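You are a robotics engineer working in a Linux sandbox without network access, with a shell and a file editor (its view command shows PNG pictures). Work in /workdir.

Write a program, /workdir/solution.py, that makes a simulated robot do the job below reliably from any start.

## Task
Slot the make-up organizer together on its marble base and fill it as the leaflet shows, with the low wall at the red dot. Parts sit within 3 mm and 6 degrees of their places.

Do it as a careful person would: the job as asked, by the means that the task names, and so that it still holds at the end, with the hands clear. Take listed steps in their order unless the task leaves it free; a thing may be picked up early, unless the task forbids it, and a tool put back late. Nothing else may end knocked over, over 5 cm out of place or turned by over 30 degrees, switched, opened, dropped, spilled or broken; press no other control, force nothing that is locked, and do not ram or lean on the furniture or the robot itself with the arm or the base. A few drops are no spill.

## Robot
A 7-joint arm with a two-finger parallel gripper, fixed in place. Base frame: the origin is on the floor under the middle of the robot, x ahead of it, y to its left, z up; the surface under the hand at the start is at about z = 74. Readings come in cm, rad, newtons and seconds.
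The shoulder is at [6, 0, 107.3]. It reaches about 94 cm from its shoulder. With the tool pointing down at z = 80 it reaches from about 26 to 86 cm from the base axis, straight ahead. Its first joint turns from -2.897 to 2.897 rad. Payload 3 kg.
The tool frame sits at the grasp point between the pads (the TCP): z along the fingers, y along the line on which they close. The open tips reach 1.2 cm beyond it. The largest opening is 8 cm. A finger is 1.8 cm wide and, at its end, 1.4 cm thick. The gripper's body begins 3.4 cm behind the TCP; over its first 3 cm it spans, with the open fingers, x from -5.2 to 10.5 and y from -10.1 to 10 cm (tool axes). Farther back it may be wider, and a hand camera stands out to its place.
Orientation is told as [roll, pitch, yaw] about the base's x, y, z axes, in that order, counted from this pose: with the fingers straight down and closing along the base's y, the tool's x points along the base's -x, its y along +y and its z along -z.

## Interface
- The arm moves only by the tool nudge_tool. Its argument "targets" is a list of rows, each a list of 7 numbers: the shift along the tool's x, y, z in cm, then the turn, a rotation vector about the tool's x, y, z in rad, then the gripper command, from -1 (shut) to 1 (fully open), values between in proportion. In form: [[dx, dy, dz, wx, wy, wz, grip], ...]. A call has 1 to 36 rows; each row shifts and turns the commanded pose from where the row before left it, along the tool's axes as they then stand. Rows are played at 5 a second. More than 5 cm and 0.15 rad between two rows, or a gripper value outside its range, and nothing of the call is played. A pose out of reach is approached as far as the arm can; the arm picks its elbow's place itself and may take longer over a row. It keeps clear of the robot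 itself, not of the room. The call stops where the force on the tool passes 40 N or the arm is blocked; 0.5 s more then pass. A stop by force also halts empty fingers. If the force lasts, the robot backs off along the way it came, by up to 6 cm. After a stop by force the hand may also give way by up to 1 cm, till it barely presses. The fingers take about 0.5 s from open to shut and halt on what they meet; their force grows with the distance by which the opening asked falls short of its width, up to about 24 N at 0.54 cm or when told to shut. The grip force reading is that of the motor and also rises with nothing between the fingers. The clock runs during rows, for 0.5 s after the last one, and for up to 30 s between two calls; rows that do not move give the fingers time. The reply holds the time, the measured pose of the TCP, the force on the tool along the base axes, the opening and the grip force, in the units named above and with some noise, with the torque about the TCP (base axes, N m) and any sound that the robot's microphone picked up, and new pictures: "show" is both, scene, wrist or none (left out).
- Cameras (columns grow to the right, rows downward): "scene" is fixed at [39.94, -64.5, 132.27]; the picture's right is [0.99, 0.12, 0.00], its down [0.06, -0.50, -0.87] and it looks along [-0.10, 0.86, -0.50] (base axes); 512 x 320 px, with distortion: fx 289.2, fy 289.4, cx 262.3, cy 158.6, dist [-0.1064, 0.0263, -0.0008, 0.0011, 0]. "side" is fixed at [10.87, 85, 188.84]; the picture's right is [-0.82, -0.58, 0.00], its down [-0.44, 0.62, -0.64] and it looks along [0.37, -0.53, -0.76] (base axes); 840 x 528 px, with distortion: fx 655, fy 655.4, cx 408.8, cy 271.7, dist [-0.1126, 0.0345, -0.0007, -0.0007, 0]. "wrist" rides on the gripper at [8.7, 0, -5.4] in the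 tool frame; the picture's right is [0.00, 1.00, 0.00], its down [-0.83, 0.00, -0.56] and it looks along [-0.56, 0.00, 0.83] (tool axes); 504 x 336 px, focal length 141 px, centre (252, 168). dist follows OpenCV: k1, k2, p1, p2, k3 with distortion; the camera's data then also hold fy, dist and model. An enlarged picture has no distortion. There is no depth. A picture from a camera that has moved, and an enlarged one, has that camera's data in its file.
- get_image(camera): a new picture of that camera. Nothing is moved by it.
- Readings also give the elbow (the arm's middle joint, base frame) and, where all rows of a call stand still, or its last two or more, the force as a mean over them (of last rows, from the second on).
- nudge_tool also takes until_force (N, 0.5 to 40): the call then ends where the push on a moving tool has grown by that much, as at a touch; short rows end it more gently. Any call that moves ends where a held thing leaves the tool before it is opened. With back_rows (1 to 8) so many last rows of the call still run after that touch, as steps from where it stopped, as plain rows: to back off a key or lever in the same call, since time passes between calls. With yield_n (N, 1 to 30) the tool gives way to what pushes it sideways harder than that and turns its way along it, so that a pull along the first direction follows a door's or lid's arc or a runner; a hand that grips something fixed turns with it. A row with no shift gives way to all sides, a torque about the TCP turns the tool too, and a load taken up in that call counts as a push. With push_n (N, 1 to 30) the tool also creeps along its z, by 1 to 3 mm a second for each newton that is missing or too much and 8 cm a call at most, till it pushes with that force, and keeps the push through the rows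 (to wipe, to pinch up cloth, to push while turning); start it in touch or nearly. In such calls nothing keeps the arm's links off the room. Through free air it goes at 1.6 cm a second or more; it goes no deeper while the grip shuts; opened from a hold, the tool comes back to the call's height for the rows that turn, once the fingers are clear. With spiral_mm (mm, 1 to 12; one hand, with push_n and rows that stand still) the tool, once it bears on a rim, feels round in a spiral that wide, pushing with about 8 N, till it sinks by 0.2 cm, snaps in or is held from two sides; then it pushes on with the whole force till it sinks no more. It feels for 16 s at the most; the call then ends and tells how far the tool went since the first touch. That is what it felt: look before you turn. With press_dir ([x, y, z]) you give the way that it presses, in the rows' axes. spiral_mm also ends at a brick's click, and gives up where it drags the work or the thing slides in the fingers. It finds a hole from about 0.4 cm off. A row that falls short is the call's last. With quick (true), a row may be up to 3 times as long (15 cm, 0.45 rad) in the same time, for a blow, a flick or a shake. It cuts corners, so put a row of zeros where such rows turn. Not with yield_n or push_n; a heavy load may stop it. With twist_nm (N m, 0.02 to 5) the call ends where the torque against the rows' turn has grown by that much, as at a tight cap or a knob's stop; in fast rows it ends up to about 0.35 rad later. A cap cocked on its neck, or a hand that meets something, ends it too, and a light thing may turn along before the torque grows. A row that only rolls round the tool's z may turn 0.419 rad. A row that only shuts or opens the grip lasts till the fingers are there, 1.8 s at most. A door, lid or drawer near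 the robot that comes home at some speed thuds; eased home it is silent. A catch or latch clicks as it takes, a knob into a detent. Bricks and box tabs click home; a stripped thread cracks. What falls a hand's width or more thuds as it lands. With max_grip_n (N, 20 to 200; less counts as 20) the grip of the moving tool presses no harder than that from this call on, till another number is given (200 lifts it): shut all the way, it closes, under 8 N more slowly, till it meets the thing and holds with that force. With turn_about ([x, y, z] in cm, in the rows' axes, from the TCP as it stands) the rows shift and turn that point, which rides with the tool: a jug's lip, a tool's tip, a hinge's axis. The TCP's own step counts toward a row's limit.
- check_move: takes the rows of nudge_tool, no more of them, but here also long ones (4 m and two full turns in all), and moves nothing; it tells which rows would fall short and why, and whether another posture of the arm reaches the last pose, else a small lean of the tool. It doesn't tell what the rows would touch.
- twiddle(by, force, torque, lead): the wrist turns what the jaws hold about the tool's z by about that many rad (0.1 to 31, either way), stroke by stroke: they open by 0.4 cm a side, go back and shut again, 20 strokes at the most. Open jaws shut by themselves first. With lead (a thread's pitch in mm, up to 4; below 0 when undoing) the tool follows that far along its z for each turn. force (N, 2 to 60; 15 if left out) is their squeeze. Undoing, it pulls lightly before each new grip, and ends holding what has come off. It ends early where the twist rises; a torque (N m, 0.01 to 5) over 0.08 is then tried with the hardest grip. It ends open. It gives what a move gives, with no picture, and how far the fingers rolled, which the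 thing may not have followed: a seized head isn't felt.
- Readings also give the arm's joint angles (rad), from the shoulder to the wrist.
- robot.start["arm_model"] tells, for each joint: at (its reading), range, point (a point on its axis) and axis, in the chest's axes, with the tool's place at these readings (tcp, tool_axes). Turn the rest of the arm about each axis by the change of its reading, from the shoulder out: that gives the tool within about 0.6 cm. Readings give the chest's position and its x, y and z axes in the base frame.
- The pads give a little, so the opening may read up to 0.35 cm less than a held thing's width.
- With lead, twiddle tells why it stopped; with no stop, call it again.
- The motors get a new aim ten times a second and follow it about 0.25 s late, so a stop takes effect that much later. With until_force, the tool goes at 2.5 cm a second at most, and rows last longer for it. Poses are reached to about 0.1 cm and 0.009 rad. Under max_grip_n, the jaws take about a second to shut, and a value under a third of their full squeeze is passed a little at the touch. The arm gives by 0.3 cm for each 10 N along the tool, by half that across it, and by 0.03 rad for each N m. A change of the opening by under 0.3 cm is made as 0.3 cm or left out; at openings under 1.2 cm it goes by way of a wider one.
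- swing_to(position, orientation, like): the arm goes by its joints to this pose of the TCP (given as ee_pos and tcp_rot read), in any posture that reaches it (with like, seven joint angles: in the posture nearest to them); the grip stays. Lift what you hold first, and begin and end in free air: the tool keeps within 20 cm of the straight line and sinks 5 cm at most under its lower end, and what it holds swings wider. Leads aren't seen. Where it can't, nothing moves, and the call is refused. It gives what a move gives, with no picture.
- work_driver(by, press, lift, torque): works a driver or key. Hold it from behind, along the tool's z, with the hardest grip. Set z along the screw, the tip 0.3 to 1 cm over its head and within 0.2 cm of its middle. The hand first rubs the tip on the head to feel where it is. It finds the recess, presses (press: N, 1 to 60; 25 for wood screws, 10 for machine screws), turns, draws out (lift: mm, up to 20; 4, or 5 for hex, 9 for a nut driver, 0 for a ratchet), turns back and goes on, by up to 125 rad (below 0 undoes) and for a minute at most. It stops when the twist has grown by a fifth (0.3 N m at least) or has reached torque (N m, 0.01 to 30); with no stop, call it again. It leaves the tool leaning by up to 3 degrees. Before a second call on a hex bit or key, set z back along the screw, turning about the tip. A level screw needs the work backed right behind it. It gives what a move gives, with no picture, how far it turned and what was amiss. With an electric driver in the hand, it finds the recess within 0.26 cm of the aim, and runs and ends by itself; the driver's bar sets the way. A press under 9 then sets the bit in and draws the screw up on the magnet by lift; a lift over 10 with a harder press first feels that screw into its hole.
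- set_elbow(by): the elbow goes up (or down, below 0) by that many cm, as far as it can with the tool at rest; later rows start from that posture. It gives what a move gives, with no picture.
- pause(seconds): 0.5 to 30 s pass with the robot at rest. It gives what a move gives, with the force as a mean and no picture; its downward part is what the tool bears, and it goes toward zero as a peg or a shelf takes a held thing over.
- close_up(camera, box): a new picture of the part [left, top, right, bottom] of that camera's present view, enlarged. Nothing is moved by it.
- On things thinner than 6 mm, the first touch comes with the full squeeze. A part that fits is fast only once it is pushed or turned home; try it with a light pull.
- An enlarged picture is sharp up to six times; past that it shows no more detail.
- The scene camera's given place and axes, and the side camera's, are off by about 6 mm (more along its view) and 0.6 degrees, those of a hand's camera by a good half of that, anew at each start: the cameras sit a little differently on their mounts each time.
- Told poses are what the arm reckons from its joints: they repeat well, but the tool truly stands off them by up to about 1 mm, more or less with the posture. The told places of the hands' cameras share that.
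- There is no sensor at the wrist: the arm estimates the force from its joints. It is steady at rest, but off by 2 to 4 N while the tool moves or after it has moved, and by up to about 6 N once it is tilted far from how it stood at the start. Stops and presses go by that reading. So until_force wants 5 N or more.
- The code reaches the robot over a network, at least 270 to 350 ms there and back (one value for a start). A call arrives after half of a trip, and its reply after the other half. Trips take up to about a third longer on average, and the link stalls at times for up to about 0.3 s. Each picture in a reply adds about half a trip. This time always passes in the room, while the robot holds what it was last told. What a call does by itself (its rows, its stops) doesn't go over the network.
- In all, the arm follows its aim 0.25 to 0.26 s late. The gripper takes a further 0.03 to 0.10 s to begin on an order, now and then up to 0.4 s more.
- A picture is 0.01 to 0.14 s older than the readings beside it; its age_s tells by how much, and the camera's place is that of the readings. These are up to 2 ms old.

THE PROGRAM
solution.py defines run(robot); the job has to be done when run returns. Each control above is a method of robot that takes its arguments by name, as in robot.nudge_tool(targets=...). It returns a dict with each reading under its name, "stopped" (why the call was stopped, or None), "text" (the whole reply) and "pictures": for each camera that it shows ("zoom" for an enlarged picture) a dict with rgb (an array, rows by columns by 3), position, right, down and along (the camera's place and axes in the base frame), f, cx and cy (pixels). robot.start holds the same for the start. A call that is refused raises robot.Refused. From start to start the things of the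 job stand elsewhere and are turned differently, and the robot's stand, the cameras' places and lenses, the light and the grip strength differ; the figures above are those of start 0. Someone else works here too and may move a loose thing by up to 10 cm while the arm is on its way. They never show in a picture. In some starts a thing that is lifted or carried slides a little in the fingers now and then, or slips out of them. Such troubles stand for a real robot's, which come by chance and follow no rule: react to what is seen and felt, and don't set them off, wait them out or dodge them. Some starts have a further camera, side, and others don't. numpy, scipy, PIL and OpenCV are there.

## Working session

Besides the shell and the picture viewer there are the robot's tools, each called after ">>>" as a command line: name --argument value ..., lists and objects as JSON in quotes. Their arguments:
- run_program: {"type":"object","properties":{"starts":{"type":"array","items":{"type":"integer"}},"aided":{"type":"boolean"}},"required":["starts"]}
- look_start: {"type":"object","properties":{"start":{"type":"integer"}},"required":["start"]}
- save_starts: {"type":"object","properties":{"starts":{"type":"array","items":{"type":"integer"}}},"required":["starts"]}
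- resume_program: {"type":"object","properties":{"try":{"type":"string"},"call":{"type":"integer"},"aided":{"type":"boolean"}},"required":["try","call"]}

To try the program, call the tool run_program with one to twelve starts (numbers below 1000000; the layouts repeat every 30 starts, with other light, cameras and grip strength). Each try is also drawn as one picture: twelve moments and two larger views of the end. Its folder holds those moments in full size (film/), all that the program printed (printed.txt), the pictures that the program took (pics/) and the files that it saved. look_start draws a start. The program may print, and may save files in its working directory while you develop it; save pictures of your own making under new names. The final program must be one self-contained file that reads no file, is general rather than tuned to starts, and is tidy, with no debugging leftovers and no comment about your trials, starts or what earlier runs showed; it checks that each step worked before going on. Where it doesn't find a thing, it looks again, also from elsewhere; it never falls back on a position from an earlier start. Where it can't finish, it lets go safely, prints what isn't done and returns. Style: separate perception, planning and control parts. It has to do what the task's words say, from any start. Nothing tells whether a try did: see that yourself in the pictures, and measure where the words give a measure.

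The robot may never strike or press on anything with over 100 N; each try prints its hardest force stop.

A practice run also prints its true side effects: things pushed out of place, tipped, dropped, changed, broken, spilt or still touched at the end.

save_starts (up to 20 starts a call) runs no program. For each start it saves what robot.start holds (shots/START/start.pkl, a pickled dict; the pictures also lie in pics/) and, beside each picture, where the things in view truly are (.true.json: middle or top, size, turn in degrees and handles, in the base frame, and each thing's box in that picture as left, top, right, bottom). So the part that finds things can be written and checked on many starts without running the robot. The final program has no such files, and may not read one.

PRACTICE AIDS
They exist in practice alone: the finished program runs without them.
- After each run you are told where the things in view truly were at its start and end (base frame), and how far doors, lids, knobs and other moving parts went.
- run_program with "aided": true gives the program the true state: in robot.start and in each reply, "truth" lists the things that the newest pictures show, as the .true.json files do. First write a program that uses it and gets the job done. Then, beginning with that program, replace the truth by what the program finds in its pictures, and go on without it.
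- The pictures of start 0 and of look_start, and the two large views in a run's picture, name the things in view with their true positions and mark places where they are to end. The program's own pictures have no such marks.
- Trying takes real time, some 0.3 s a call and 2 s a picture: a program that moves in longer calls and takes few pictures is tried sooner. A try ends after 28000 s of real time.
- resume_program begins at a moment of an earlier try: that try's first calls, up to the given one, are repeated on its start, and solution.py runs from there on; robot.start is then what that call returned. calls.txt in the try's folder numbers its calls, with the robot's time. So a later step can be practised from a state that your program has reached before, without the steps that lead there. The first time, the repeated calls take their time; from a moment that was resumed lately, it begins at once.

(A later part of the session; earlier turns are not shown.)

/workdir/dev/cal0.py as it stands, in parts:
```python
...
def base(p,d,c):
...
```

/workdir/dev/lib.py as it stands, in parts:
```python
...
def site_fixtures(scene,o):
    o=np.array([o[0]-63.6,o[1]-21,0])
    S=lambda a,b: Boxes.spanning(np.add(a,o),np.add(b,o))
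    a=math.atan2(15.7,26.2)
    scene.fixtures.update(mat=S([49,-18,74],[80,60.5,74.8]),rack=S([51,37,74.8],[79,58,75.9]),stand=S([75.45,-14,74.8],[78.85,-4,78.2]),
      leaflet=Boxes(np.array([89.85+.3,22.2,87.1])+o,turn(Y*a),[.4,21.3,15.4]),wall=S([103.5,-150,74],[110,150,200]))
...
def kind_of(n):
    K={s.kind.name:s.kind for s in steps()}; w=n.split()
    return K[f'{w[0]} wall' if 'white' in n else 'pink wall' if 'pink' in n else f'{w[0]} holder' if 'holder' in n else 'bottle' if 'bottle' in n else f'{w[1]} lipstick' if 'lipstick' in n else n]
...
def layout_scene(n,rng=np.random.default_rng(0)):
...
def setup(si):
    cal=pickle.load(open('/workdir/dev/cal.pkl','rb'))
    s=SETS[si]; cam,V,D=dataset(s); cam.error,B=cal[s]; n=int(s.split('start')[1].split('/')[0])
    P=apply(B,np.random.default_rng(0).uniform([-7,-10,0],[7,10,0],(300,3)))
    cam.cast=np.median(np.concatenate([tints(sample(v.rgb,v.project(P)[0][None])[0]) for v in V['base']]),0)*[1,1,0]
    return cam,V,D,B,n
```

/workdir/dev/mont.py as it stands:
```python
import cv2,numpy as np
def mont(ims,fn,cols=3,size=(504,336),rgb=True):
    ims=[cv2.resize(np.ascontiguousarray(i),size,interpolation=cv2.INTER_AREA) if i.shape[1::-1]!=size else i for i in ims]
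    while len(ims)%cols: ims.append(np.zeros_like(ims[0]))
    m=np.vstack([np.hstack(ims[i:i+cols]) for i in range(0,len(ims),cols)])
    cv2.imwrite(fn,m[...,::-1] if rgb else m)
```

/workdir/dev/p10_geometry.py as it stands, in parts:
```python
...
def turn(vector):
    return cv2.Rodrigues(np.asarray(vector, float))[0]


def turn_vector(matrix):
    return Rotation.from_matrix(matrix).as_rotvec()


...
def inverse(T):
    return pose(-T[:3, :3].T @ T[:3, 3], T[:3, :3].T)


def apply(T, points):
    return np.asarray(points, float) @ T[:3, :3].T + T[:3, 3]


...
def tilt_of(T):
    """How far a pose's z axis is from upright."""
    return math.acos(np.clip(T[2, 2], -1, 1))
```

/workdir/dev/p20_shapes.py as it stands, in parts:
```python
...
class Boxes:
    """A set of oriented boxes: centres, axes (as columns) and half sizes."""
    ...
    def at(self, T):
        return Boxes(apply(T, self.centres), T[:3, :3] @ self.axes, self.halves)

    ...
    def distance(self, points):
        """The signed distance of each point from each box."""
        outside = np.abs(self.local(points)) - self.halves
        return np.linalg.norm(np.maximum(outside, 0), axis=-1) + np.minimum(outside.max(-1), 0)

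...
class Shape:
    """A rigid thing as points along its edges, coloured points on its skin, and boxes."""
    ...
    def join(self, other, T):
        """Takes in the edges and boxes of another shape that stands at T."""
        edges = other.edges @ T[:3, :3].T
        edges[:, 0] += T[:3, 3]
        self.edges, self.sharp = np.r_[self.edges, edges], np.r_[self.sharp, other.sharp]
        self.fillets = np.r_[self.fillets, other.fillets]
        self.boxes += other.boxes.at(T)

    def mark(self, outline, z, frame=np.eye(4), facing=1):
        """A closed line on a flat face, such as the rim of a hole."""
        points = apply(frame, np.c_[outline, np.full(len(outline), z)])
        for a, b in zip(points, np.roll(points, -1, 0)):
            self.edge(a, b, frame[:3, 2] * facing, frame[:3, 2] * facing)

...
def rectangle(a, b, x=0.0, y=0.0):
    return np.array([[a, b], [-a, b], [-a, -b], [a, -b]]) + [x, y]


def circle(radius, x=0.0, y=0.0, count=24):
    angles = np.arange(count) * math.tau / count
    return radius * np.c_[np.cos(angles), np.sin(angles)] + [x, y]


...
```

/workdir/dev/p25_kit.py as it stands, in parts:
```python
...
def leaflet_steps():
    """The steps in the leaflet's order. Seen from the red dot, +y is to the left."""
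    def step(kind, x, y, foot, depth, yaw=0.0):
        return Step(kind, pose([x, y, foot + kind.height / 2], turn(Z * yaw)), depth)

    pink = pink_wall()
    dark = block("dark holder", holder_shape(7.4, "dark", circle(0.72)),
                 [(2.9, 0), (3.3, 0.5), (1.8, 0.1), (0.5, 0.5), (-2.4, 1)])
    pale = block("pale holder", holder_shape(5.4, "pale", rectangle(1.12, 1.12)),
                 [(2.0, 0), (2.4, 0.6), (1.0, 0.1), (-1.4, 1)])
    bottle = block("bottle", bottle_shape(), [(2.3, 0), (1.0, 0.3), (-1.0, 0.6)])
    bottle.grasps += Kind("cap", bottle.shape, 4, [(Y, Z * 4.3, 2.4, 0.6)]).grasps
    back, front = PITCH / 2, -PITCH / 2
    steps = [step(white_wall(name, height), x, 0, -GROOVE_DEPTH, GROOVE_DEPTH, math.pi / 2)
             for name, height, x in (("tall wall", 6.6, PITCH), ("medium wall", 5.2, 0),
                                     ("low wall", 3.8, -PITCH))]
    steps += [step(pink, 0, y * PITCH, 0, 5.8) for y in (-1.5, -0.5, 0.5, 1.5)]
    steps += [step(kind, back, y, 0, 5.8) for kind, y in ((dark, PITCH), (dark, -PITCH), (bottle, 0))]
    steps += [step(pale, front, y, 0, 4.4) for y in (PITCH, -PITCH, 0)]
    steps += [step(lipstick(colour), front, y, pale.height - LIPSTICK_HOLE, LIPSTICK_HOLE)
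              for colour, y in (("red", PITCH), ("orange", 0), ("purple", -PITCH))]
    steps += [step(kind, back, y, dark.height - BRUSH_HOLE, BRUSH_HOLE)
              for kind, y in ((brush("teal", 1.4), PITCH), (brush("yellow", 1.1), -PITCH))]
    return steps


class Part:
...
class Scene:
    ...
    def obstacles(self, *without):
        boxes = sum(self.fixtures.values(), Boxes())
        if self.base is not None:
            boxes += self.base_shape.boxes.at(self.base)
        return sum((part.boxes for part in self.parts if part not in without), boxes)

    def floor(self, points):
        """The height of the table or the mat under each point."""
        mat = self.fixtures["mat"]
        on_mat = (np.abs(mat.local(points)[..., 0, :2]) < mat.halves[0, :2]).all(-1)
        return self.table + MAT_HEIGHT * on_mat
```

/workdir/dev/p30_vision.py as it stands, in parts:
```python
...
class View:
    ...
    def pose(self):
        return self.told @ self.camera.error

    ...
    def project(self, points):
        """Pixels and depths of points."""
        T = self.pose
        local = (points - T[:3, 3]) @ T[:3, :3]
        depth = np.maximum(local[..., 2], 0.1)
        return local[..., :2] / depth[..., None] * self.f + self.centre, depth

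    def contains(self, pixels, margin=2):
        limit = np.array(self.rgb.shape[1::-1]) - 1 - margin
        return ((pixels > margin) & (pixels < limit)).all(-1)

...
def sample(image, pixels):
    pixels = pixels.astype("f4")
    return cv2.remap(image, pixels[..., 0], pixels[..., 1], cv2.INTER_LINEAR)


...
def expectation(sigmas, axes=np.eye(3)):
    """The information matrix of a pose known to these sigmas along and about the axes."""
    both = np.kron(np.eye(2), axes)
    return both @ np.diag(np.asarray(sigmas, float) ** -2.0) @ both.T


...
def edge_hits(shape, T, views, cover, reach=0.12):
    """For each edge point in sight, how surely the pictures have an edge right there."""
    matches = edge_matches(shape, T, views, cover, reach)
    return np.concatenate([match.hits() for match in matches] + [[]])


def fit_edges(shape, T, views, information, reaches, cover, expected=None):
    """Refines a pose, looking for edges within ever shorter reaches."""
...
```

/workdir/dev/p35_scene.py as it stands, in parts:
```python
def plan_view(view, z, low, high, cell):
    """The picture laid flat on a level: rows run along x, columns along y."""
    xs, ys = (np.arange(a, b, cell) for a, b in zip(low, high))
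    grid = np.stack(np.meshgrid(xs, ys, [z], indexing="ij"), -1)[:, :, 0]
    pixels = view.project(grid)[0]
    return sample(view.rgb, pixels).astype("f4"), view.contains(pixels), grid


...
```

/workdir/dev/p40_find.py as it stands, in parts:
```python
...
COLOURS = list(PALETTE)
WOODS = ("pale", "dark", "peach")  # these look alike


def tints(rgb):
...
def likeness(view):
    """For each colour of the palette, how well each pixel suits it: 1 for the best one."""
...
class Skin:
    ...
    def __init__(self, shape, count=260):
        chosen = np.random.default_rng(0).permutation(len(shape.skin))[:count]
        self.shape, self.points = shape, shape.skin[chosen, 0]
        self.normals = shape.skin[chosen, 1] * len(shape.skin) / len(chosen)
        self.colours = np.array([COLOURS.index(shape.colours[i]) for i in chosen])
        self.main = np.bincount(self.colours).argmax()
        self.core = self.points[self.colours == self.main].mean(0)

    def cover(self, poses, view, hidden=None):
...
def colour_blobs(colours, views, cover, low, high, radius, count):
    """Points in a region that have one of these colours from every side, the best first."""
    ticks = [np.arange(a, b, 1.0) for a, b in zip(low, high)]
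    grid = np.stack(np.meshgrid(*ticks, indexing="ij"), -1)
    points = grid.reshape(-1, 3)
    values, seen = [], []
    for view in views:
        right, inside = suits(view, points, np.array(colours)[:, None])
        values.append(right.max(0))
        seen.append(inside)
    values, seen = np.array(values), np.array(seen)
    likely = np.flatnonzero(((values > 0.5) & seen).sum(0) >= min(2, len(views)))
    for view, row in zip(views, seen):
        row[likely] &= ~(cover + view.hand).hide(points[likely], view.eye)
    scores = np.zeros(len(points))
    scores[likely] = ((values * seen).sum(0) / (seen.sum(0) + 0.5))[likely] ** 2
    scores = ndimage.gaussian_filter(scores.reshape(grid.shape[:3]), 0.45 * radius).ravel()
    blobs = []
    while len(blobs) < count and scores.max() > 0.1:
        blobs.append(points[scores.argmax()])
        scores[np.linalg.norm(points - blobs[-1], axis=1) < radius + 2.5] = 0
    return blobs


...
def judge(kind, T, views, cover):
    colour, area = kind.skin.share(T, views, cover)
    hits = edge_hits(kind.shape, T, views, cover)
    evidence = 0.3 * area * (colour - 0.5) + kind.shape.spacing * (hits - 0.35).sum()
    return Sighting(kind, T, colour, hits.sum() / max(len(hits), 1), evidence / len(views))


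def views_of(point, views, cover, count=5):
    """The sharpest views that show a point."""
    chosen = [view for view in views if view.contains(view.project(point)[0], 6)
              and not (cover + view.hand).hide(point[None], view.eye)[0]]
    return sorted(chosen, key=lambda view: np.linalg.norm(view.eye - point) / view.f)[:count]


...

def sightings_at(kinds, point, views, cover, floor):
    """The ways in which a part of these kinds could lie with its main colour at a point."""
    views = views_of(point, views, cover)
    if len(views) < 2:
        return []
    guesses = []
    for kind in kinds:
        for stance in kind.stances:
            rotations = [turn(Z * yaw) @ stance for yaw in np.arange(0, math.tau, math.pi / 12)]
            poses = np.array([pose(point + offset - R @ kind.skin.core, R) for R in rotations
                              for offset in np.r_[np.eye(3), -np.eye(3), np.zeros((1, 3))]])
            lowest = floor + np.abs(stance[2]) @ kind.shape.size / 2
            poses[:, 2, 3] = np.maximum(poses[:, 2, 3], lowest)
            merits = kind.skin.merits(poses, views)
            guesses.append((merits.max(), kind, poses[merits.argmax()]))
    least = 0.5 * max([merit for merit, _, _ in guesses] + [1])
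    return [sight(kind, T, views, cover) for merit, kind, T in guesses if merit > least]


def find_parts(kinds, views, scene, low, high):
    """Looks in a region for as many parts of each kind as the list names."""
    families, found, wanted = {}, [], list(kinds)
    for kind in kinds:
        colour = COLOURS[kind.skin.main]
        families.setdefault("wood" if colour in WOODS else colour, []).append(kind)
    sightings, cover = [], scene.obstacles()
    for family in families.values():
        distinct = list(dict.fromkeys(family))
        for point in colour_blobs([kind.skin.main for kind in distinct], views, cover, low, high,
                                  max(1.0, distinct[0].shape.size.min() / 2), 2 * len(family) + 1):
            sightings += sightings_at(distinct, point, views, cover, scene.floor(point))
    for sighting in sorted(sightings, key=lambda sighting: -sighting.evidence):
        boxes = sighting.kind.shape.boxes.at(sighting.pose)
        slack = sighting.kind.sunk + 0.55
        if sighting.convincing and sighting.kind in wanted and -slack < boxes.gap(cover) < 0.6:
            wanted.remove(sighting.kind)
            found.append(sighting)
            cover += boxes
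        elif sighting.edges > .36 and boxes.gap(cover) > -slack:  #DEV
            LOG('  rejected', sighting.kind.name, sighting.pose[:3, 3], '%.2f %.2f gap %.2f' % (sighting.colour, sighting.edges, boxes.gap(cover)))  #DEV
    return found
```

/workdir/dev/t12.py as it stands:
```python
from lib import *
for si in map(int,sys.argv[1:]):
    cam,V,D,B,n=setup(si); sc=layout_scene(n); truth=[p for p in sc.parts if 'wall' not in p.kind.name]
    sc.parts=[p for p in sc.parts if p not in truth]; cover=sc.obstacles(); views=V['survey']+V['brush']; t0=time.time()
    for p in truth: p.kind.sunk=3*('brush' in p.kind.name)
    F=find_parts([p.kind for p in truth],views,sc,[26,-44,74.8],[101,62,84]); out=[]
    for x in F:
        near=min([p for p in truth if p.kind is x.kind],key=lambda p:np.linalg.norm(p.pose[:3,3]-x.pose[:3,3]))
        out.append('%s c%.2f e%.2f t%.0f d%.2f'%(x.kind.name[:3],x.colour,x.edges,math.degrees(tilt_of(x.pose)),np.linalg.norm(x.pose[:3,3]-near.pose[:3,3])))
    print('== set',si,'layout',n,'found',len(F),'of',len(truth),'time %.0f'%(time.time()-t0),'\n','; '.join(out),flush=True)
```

View /workdir/pics/a.png

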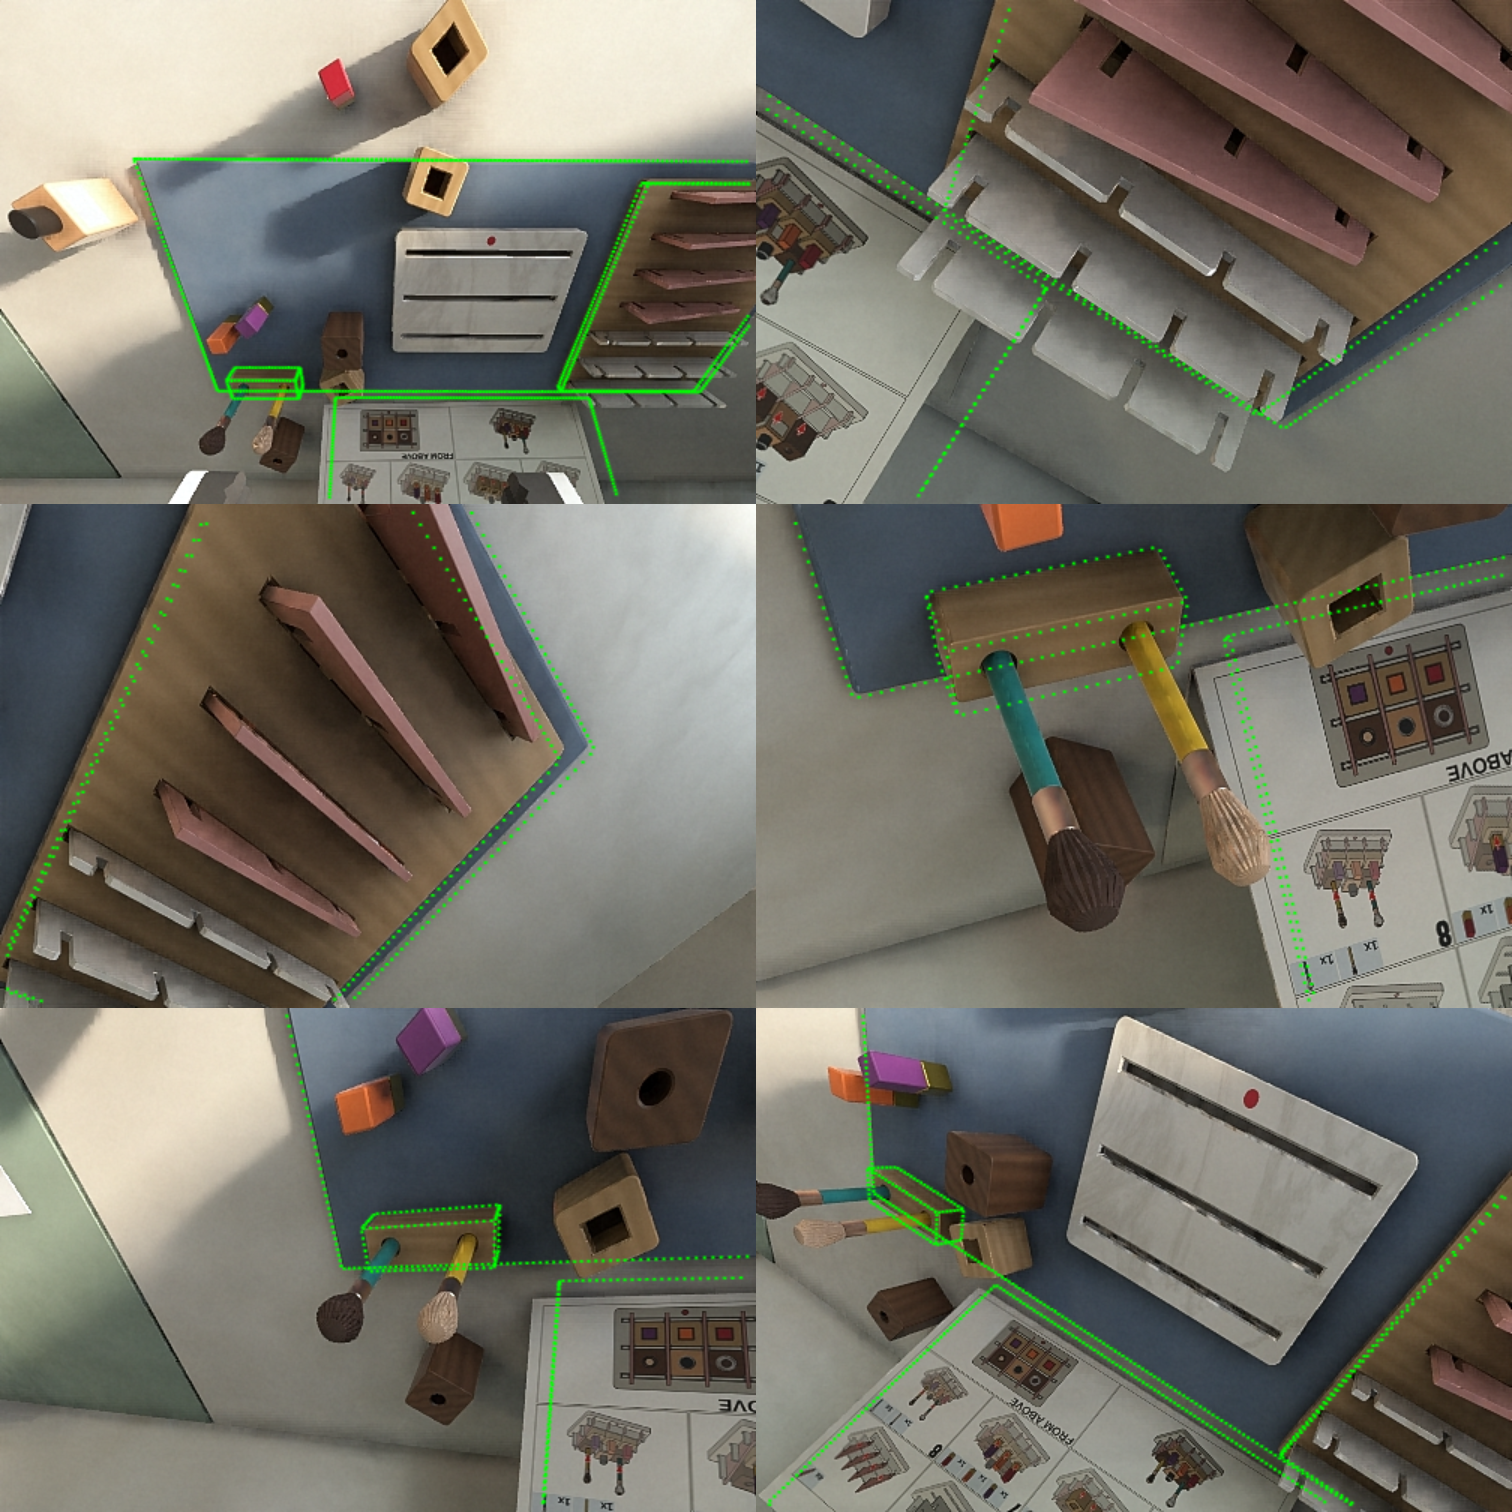

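```bash
cd /workdir/dev; export OMP_NUM_THREADS=1 OPENBLAS_NUM_THREADS=1; cat > t14.py <<'E'
from lib import *
ims=[]
for si in range(12):
    cam,V,D,B,n=setup(si); b=B[:3,3]; c=b+[20,-21,-2.6]
    v=min([v for v in V['survey']+V['brush'] if v.contains(v.project(c)[0],25)],key=lambda v:np.linalg.norm(v.eye-c-Z*20)/v.f)
    f,seen,g=plan_view(v,b[2]-2.6,b[:2]+[14,-28],b[:2]+[26,-14],.04); f=f.astype('u1')
    for k in range(0,14,2): cv2.line(f,(k*25,0),(k*25,8),(255,0,0)); cv2.putText(f,str(-28+k),(k*25,20),0,.35,(255,0,0)); cv2.line(f,(0,k*25),(8,k*25),(255,0,0)); cv2.putText(f,str(14+k),(9,k*25+4),0,.35,(255,0,0))
    cv2.drawMarker(f,(int(6.1*25),int(5.6*25)),(0,200,0),0,20); cv2.putText(f,str(n),(300,290),0,.6,(0,0,255),2); ims.append(f)
mont(ims,'/workdir/pics/a.png',cols=4,size=(350,300))
E
python3 t14.py
```

```text
(no output)
```

View /workdir/pics/a.png

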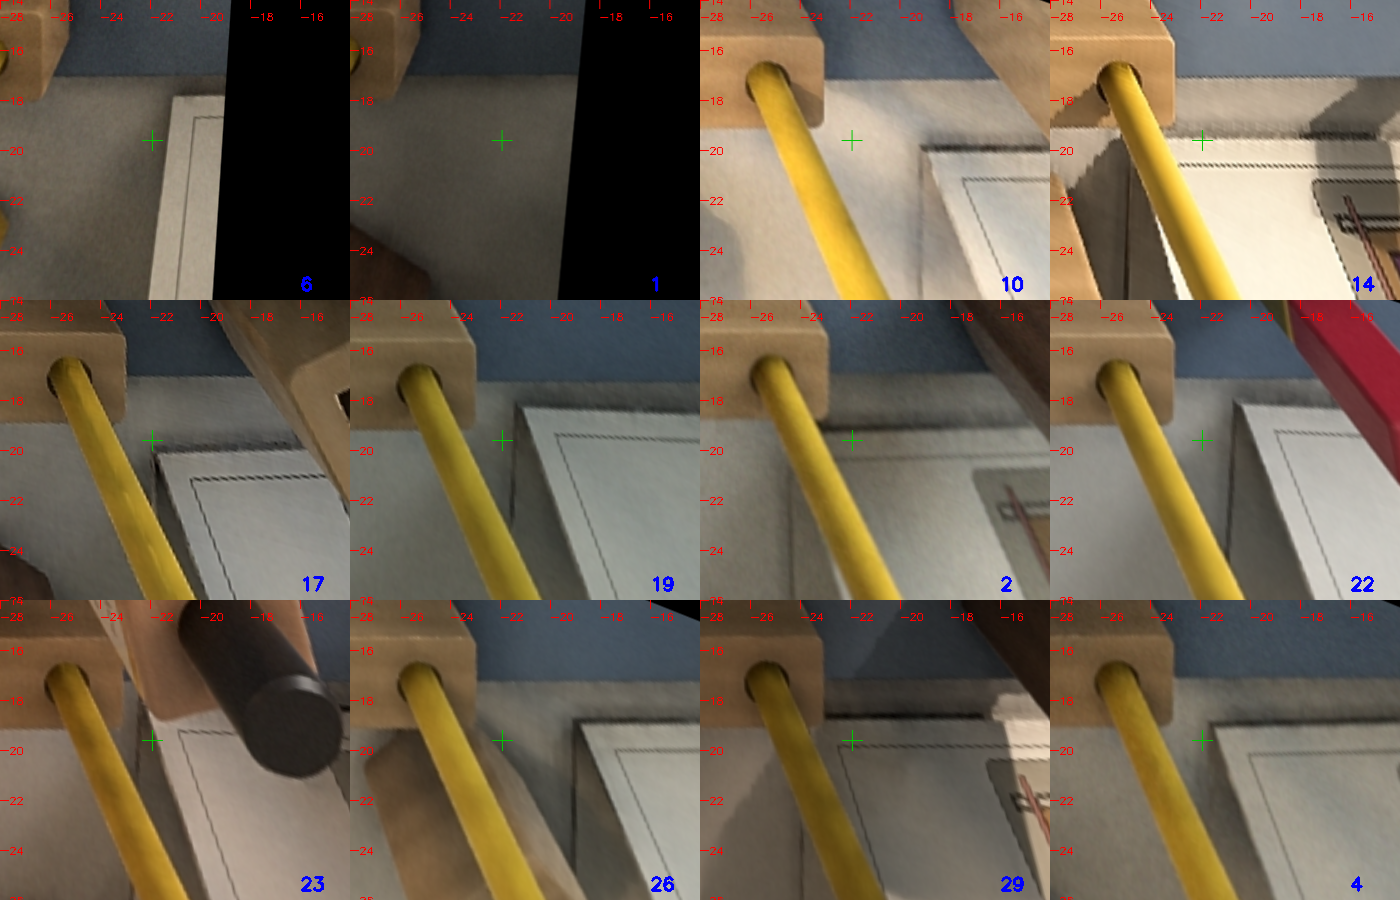

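```bash
cd /workdir/dev; export OMP_NUM_THREADS=1 OPENBLAS_NUM_THREADS=1; cat > t15.py <<'E'
from lib import *
def leaflet_shape(W=42,H=29.7,lean=30,ins=.8):
    sh=Shape([1,W,H],.8); F=pose(rotation=turn(Y*math.radians(lean))@turn(-Y*math.pi/2))
    sh.mark(rectangle(H/2,W/2,H/2),0,F); sh.mark(rectangle(H/2-ins,W/2-ins,H/2),0,F); return sh,F
ims=[]
for si in (3,4,7):
    cam,V,D,B,n=setup(si); b=B[:3,3]; sh,F=leaflet_shape(); views=V['over']+V['base']+V['survey']+V['rack']+V['brush']
    res=[]
    for dy in np.arange(-3,3.1,1.5):
      for dx in (-.7,.7):
        T=fit_edges(sh,pose(b+[19+dx,dy,-2.6]),views,expectation([2,2,.1,.002,.05,.05]),[1.2,.7,.4,.2,.15],Boxes()); res.append((edge_hits(sh,T,views,Boxes(),.15).mean(),T))
    q,T=max(res,key=lambda r:r[0]); print(n,np.array([r[0] for r in res]),T[:3,3]-b,np.degrees(turn_vector(T[:3,:3])))
    us,vs=np.meshgrid(np.arange(32,-2,-.08),np.arange(24,-24,-.08),indexing='ij'); P=apply(T@F,np.dstack([us,vs,0*us]))
    for v in (V['over'][0],V['survey'][7]):
        im=sample(v.rgb,v.project(P)[0]); 
        for u,w,_ in apply(inverse(F),sh.edges[:,0]): cv2.circle(im,(int((24-w)/.08),int((32-u)/.08)),1,(0,255,0),-1)
        ims.append(im)
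mont(ims,'/workdir/pics/a.png',cols=2,size=(600,425))
E
python3 t15.py
```

```text
14 [0.46 0.57 0.23 0.32 0.24 0.32 0.27 0.34 0.27 0.34] [19.36 -3.96 -2.23] [-0.11 -0.7  -0.87]
17 [0.23 0.45 0.49 0.63 0.45 0.63 0.21 0.42 0.29 0.41] [19.05 -1.11 -2.12] [ 0.08 -0.19  1.67]
22 [0.21 0.27 0.33 0.36 0.4  0.6  0.3  0.35 0.22 0.33] [18.69  0.27 -2.12] [-0.05 -0.02 -2.8 ]
```

View /workdir/pics/a.png

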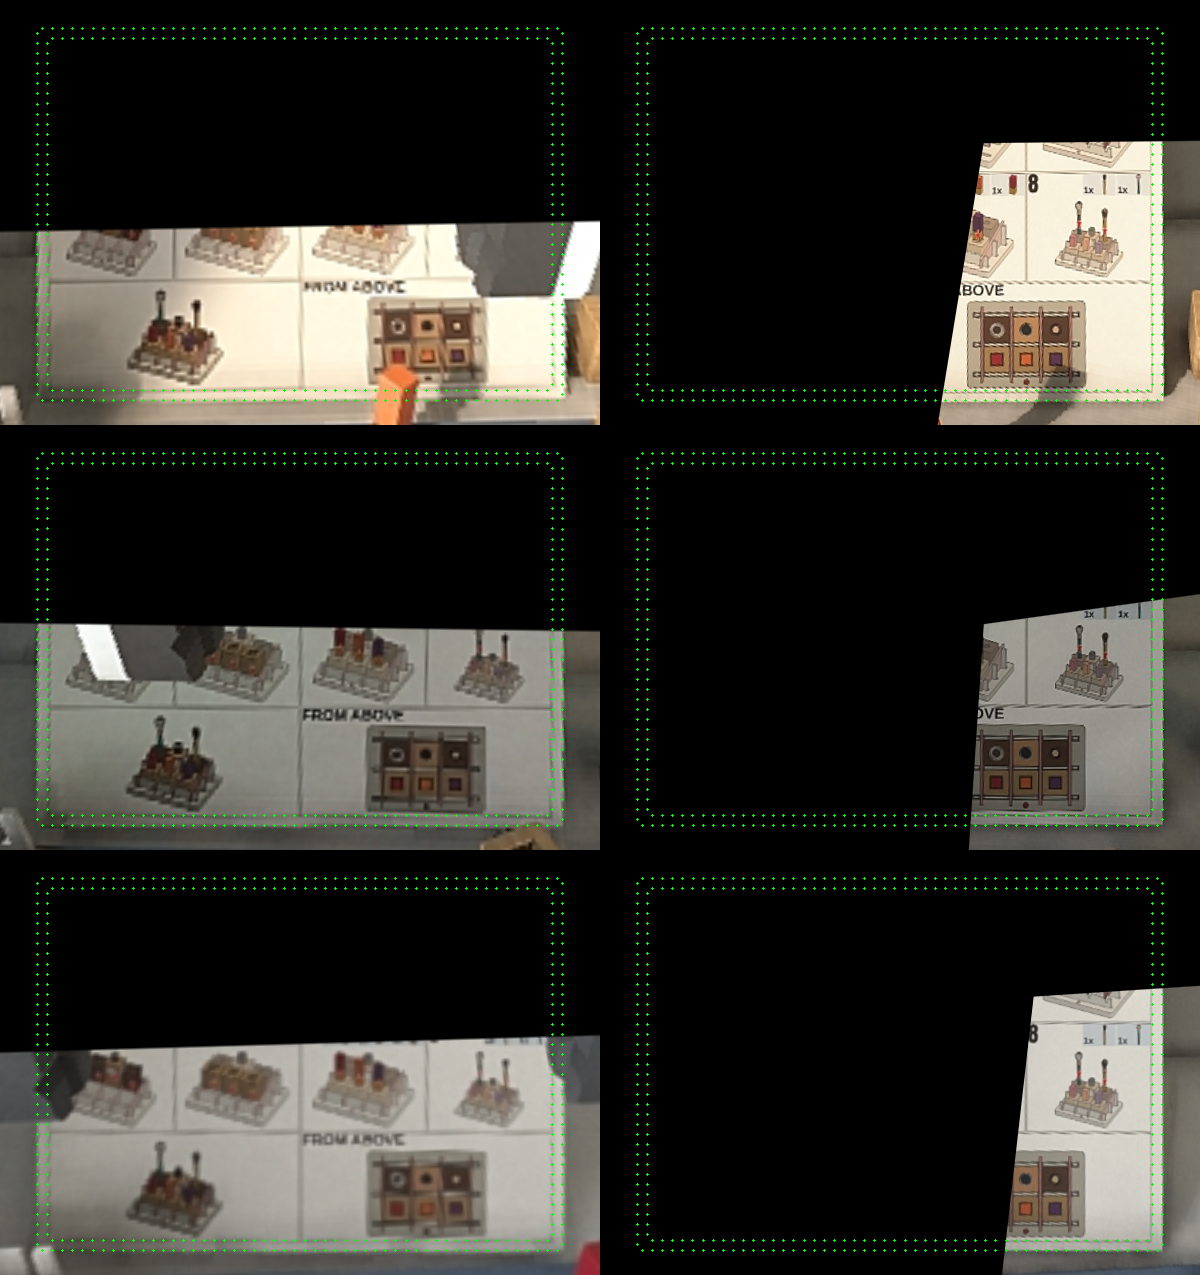

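```bash
cd /workdir/dev; export OMP_NUM_THREADS=1 OPENBLAS_NUM_THREADS=1; cat > t16.py <<'E'
from lib import *
data=[]
for si in (2,3,5,8):
    cam,V,D,B,n=setup(si); sc=layout_scene(n); data.append((B,V,sum((p.boxes for p in sc.parts),Boxes()).at(pose(B[:3,3]-sc.base[:3,3]))))
for name,p,tags in (('stand',[11.85,-35,15.25,-25,1.5],('brush','survey')),('rack',[-12.6,15.7,15.4,37,-.7],('rack',)),('mat',[-14.6,-39,16.4,39.5,-1.8],('survey','rack'))):
    p=np.array(p,float)
    def score(p):
        sh=Shape([1,1,1],.6 if name=='stand' else 1.5); sh.mark(rectangle((p[2]-p[0])/2,(p[3]-p[1])/2,(p[2]+p[0])/2,(p[3]+p[1])/2),p[4])
        return np.mean([edge_hits(sh,pose(B[:3,3]),sum((V[t] for t in tags),[]),c,.15).mean() for B,V,c in data])
    best=score(p)
    for st in (.3,.15,.15,.07):
        for i in range(5):
            for d in (-2,-1,1,2):
                q=p.copy(); q[i]+=d*st; s=score(q)
                if s>best: best,pp=s,q
            p=pp if 'pp' in dir() and pp is not None else p; pp=None
    print(name,p,best)
cam,V,D,B,n=setup(4); sc=layout_scene(n); truth=[p for p in sc.parts if 'wall' not in p.kind.name]; sc.parts=[p for p in sc.parts if p not in truth]
b=[p for p in truth if p.kind.name=='bottle'][0]; print(b.pose[:3,3],b.kind.skin.core,COLOURS[b.kind.skin.main])
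K=[kind_of('pale holder'),kind_of('dark holder'),b.kind]
print(np.array(colour_blobs([k.skin.main for k in K],V['survey'],sc.obstacles(),[26,-44,74.8],[101,62,84],2.4,13)))
vs=views_of(b.pose[:3,3],V['survey'],sc.obstacles()); print(len(vs),judge(b.kind,b.pose,vs,sc.obstacles()))
mont([v.rgb for v in vs[:3]]+[np.dstack([likeness(v)[COLOURS.index(c)].astype('f4')*255 for c in ('peach','pale','white')]).astype('u1') for v in vs[:3]],'/workdir/pics/a.png')
E
python3 t16.py
```

```text
stand [ 11.85 -35.    15.1  -25.07   1.2 ] 0.6631249877107057
rack [-13.05  15.33  14.06  36.63  -0.7 ] 0.8316474307846162
mat [-14.75 -39.    16.47  38.83  -1.87] 0.6075440962795309
[ 53.8 -23.4  79.6] [ 0.1   0.04 -2.04] peach
[[ 69.    4.   78.8]
 [ 89.   -8.   79.8]
 [ 91.   -9.   74.8]
 [ 50.   13.   77.8]
 [ 57.   38.   77.8]
 [ 75.    2.   77.8]
 [ 43.   12.   74.8]
 [ 62.   38.   77.8]
 [ 53.  -20.   74.8]
 [ 68.    3.   83.8]
 [ 52.   38.   77.8]
 [ 40.   16.   74.8]
 [ 43.   15.   78.8]]
3 Sighting(kind=<lib.Kind object at 0x7f8bd4165ba0>, pose=array([[  0.93,  -0.37,   0.  ,  53.8 ],
       [  0.37,   0.93,   0.  , -23.4 ],
       [  0.  ,   0.  ,   1.  ,  79.6 ],
       [  0.  ,   0.  ,   0.  ,   1.  ]]), colour=np.float64(0.762101427430796), edges=np.float64(0.4725859848832239), evidence=np.float64(13.085471990617016))
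```

View /workdir/pics/a.png

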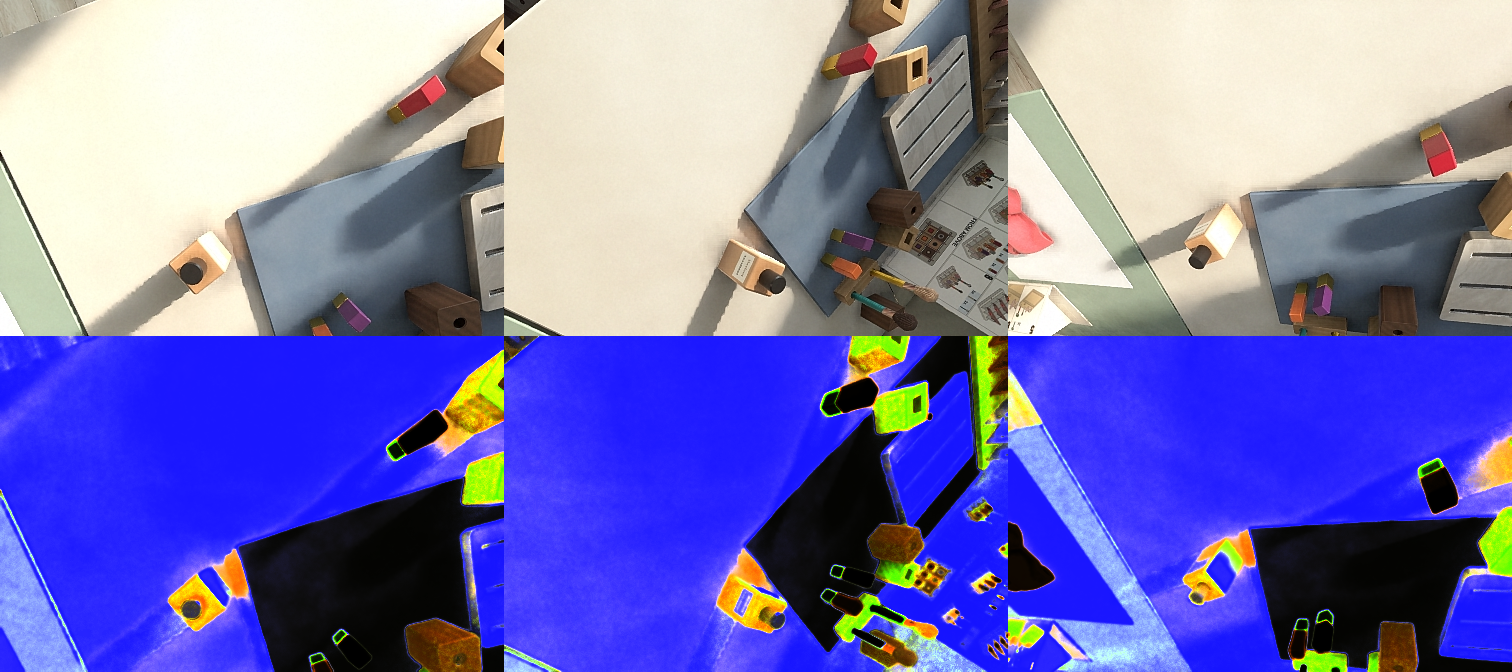

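```bash
cd /workdir/dev; export OMP_NUM_THREADS=1 OPENBLAS_NUM_THREADS=1; python3 - <<'E'
s=open('p40_find.py').read()
s=s.replace('''        self.main = np.bincount(self.colours).argmax()
        self.core = self.points[self.colours == self.main].mean(0)
''','''        self.cues = {COLOURS[colour]: self.points[self.colours == colour].mean(0)
                     for colour in np.unique(self.colours) if COLOURS[colour] not in PLAIN}
''')
s=s.replace('WOODS = ("pale", "dark", "peach")  # these look alike\n','WOODS = ("pale", "dark", "peach")  # these look alike\nPLAIN = ("white", "hole", "gold")  # these are no help in spotting a part\n')
s=s.replace('def sightings_at(kinds, point, views, cover, floor):\n    """The ways in which a part of these kinds could lie with its main colour at a point."""','def sightings_at(point, cues, views, cover, floor):\n    """The ways in which a part could lie at a point; a cue is a kind and its spot for that."""')
s=s.replace("    for kind in kinds:\n        for stance","    for kind, core in cues:\n        for stance").replace("R @ kind.skin.core","R @ core")
a=s.index("    families, found"); b=s.index("    for sighting in sorted")
s=s[:a]+'''    families, found, wanted = {}, [], list(kinds)
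    for kind in kinds:
        for colour in kind.skin.cues:
            families.setdefault("wood" if colour in WOODS else colour, []).append((kind, colour))
    sightings, cover = [], scene.obstacles()
    for name, members in families.items():
        cues = [(kind, kind.skin.cues[colour]) for kind, colour in dict.fromkeys(members)]
        for point in colour_blobs([COLOURS.index(colour) for _, colour in members], views, cover,
                                  low, high, 2.4 if name == "wood" else 1.0, 2 * len(members) + 2):
            sightings += sightings_at(point, cues, views, cover, scene.floor(point))
'''+s[b:]
s=s.replace('''    likely = np.flatnonzero(((values > 0.5) & seen).sum(0) >= min(2, len(views)))
''','''    likely = np.flatnonzero(((values > 0.5) & seen).sum(0) >= 2)
    likely = likely[cover.distance(points[likely]).min(1) > 0.6 * (radius - 1)]
''')
open('p40_find.py','w').write(s)
s=open('lib.py').read()
s=s.replace("mat=S([49,-18,74],[80,60.5,74.8]),rack=S([51,37,74.8],[79,58,75.9]),stand=S([75.45,-14,74.8],[78.85,-4,78.2])","mat=S([48.9,-18,74],[80.1,60,74.8]),rack=S([50.55,36.3,74.8],[78.8,57.7,75.9]),stand=S([75.45,-14,74.8],[78.75,-4,77.8])")
open('lib.py','w').write(s)
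E
(python3 t12.py 0 1 2 3 4 5 > o1.txt 2>&1 &  python3 t12.py 6 7 8 9 10 11 12 > o2.txt 2>&1; wait); cat o1.txt o2.txt | grep -v 'rejected.*brush' | grep -o '==.*\|bot[^;]*\|rejec.*\|Error.*' | paste -s
```

```text
== set 0 layout 6 found 11 of 11 time 44 	bot c0.96 e0.59 t92 d0.16	== set 1 layout 1 found 10 of 11 time 41 	bot c0.88 e0.59 t1 d0.20	== set 2 layout 10 found 11 of 11 time 36 	bot c0.80 e0.69 t0 d0.06	== set 3 layout 14 found 11 of 11 time 30 	bot c0.84 e0.65 t91 d0.27	== set 4 layout 17 found 10 of 11 time 45 	== set 5 layout 19 found 11 of 11 time 39 	bot c0.87 e0.73 t0 d0.12	== set 6 layout 2 found 11 of 11 time 40 	bot c0.82 e0.60 t0 d0.26	== set 7 layout 22 found 11 of 11 time 40 	bot c0.81 e0.71 t0 d0.13	== set 8 layout 23 found 11 of 11 time 35 	bot c0.81 e0.73 t0 d0.18	rejected orange lipstick [ 29.58 -12.79  78.61] 0.70 0.45 gap 0.74	== set 9 layout 26 found 10 of 11 time 30 	bot c0.89 e0.64 t12 d0.11	== set 10 layout 29 found 10 of 11 time 45 	bot c0.85 e0.68 t1 d0.08	== set 11 layout 4 found 10 of 11 time 36 	== set 12 layout 5 found 11 of 11 time 37 	bot c0.92 e0.71 t91 d0.14
```

```bash
cd /workdir/dev; export OMP_NUM_THREADS=1 OPENBLAS_NUM_THREADS=1; cat > t17.py <<'E'
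from lib import *
ims=[]
for si,name in ((1,'orange lipstick'),(4,'bottle'),(9,'orange lipstick'),(10,'orange lipstick'),(11,'bottle')):
    cam,V,D,B,n=setup(si); sc=layout_scene(n); b=[p for p in sc.parts if p.kind.name==name][0]; sc.parts.remove(b); views=V['survey']; ob=sc.obstacles()
    vs=views_of(b.pose[:3,3],views,ob); j=judge(b.kind,b.pose,vs,ob); print(n,name,b.pose[:3,3],len(vs),'%.2f %.2f'%(j.colour,j.edges))
    for c in b.kind.skin.cues:
        bl=colour_blobs([COLOURS.index(c)],views,ob,[26,-44,74.8],[101,62,86],2.4 if c=='peach' else 1,4); print('  ',c,np.array(bl).round().tolist())
    print('  ',[(x.pose[:3,3],round(x.colour,2),round(x.edges,2)) for x in find_parts([b.kind],views,sc,[26,-44,74.8],[101,62,86])])
    for v in (vs*3)[:3]:
        u=v.project(b.pose[:3,3])[0]; cr=lambda im: cv2.getRectSubPix(im,(120,120),tuple(map(float,u)))
        ims+=[cr(v.rgb),cr(np.dstack([likeness(v)[COLOURS.index(c)].astype('f4')*255 for c in (('peach','black','white') if name=='bottle' else ('orange','gold','white'))]).astype('u1'))]
mont(ims,'/workdir/pics/a.png',cols=6,size=(180,180))
E
python3 t17.py
```

```text
1 orange lipstick [ 59.5 -47.3  77.7] 5 0.58 0.27
   orange [[84.0, -6.0, 78.0], [46.0, 12.0, 82.0], [46.0, -36.0, 80.0], [84.0, 14.0, 80.0]]
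   []
17 bottle [ 53.8 -23.4  79.6] 3 0.76 0.47
   black [[98.0, -2.0, 81.0], [100.0, -4.0, 78.0], [95.0, -2.0, 83.0], [81.0, 37.0, 75.0]]
   peach [[53.0, -24.0, 82.0], [51.0, -20.0, 77.0], [52.0, -25.0, 77.0], [57.0, -25.0, 78.0]]
   []
26 orange lipstick [ 30.7 -11.2  77.7] 2 0.66 0.76
   orange [[30.0, -12.0, 76.0], [84.0, 18.0, 79.0], [83.0, -2.0, 78.0]]
  rejected orange lipstick [ 29.58 -12.79  78.61] 0.70 0.45 gap 0.74
   []
29 orange lipstick [41.6 33.7 77.7] 3 0.63 0.71
   orange [[42.0, 33.0, 81.0], [83.0, 8.0, 78.0], [42.0, 34.0, 77.0], [73.0, 7.0, 81.0]]
   [(array([41.56, 33.75, 77.67]), np.float64(0.65), np.float64(0.77))]
4 bottle [ 46.8 -31.6  80.1] 4 0.76 0.26
   black [[81.0, 23.0, 75.0], [84.0, -2.0, 79.0], [82.0, 15.0, 78.0], [81.0, 27.0, 75.0]]
   peach [[48.0, -32.0, 78.0], [45.0, -31.0, 82.0], [82.0, -5.0, 80.0], [97.0, -14.0, 77.0]]
   [(array([ 46.68, -31.52,  80.03]), np.float64(0.85), np.float64(0.7))]
```

View /workdir/pics/a.png

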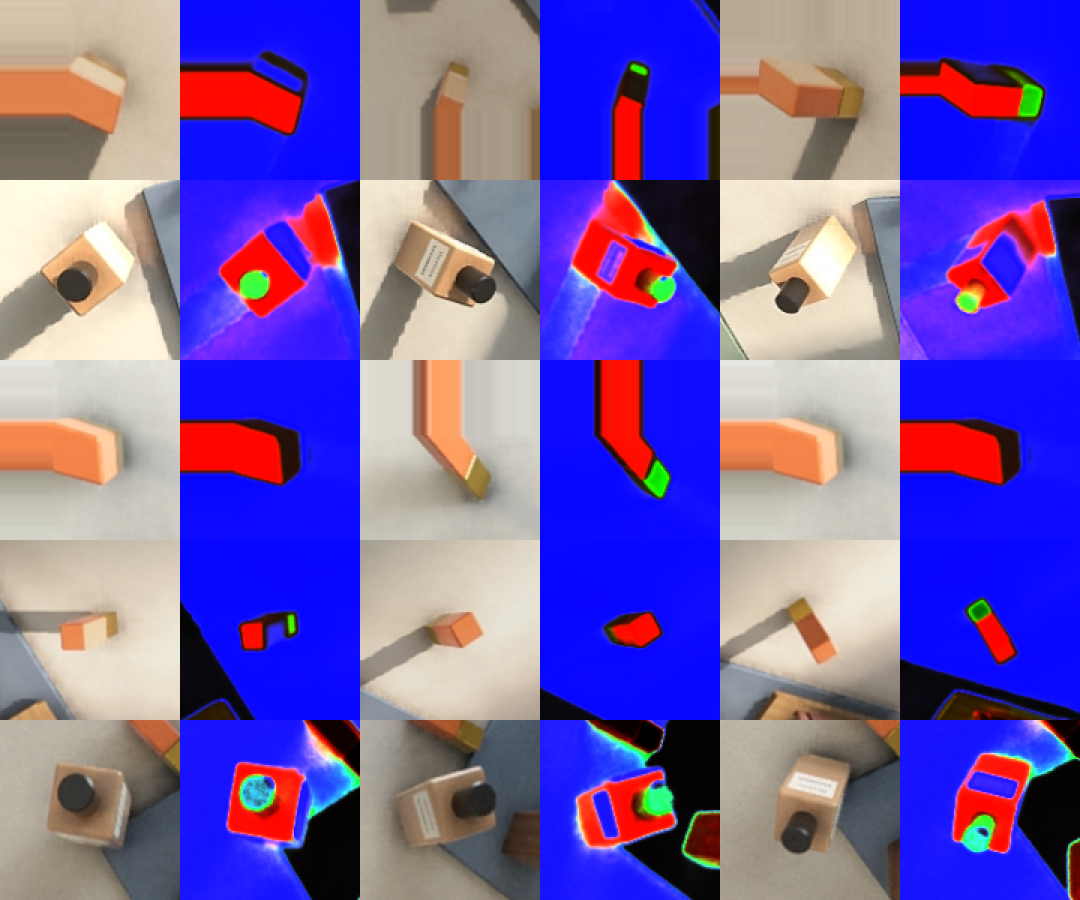

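```bash
cd /workdir/dev; export OMP_NUM_THREADS=1 OPENBLAS_NUM_THREADS=1; python3 - <<'E'
s=open('p40_find.py').read()
s=s.replace('''    scores = ndimage.gaussian_filter(scores.reshape(grid.shape[:3]), 0.45 * radius).ravel()
''','''    scores = scores.reshape(grid.shape[:3])
    scores = (ndimage.gaussian_filter(scores, 0.45 * radius)
              - 1.5 * ndimage.gaussian_filter(scores, radius + 1.5)).ravel()
''').replace("scores.max() > 0.1:","scores.max() > 0.06:").replace("2 * len(members) + 2)","len(members) + 5)")
s=s.replace("    least = 0.5 * max([merit for merit, _, _ in guesses] + [1])\n","    least = 0.5 * max([merit for merit, _, _ in guesses] + [0])\n")
open('p40_find.py','w').write(s)
E
cat > t12.py <<'E'
from lib import *
for si in map(int,sys.argv[1:]):
    cam,V,D,B,n=setup(si); sc=layout_scene(n); truth=[p for p in sc.parts if 'wall' not in p.kind.name]
    sc.parts=[p for p in sc.parts if p not in truth]; views=V['survey']+V['brush']+V['over']; t0=time.time()
    for p in truth: p.kind.sunk=3*('brush' in p.kind.name)
    want=[p.kind for p in truth]; out=[]
    for k in range(2):
      F=find_parts(want,views,sc,B[:3,3]+[-40,-58,-1.8],B[:3,3]+[37,22,9]) if want else []
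      for x in F:
        near=min([p for p in truth if p.kind is x.kind],key=lambda p:np.linalg.norm(p.pose[:3,3]-x.pose[:3,3])); d=np.linalg.norm(x.pose[:3,3]-near.pose[:3,3])
        if k or d>.4 or x.edges<.6: out.append('%d:%s c%.2f e%.2f t%.0f d%.2f'%(k,x.kind.name[:3],x.colour,x.edges,math.degrees(tilt_of(x.pose)),d))
        want.remove(x.kind); sc.parts.append(Part(x.kind,x.pose))
    print('== set',si,'layout',n,'missing',[k.name for k in want],'time %.0f'%(time.time()-t0),'; '.join(out),flush=True)
E
(python3 t12.py 0 1 2 3 4 5 > o1.txt 2>&1 &  python3 t12.py 6 7 8 9 10 11 12 > o2.txt 2>&1; wait); cat o1.txt o2.txt | grep -v 'rejected.*brush'
```

```text
== set 0 layout 6 missing [] time 48 0:bot c0.96 e0.59 t92 d0.16
== set 1 layout 1 missing [] time 45 0:bot c0.88 e0.59 t0 d0.19
== set 2 layout 10 missing [] time 42 
== set 3 layout 14 missing [] time 44 0:bot c0.84 e0.55 t91 d0.16; 0:red c0.79 e0.58 t2 d0.44
  rejected bottle [20.47 36.29 83.28] 0.77 0.45 gap 3.00
  rejected bottle [20.47 36.29 83.28] 0.77 0.45 gap 3.00
== set 4 layout 17 missing ['bottle'] time 58 
== set 5 layout 19 missing [] time 56 
== set 6 layout 2 missing [] time 46 0:bot c0.86 e0.59 t0 d0.26; 0:red c0.81 e0.62 t1 d0.41
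== set 7 layout 22 missing [] time 45 
== set 8 layout 23 missing [] time 47 
== set 9 layout 26 missing [] time 44 
== set 10 layout 29 missing [] time 50 
== set 11 layout 4 missing [] time 42 
== set 12 layout 5 missing ['bottle'] time 49 0:pur c0.86 e0.59 t1 d0.20
```

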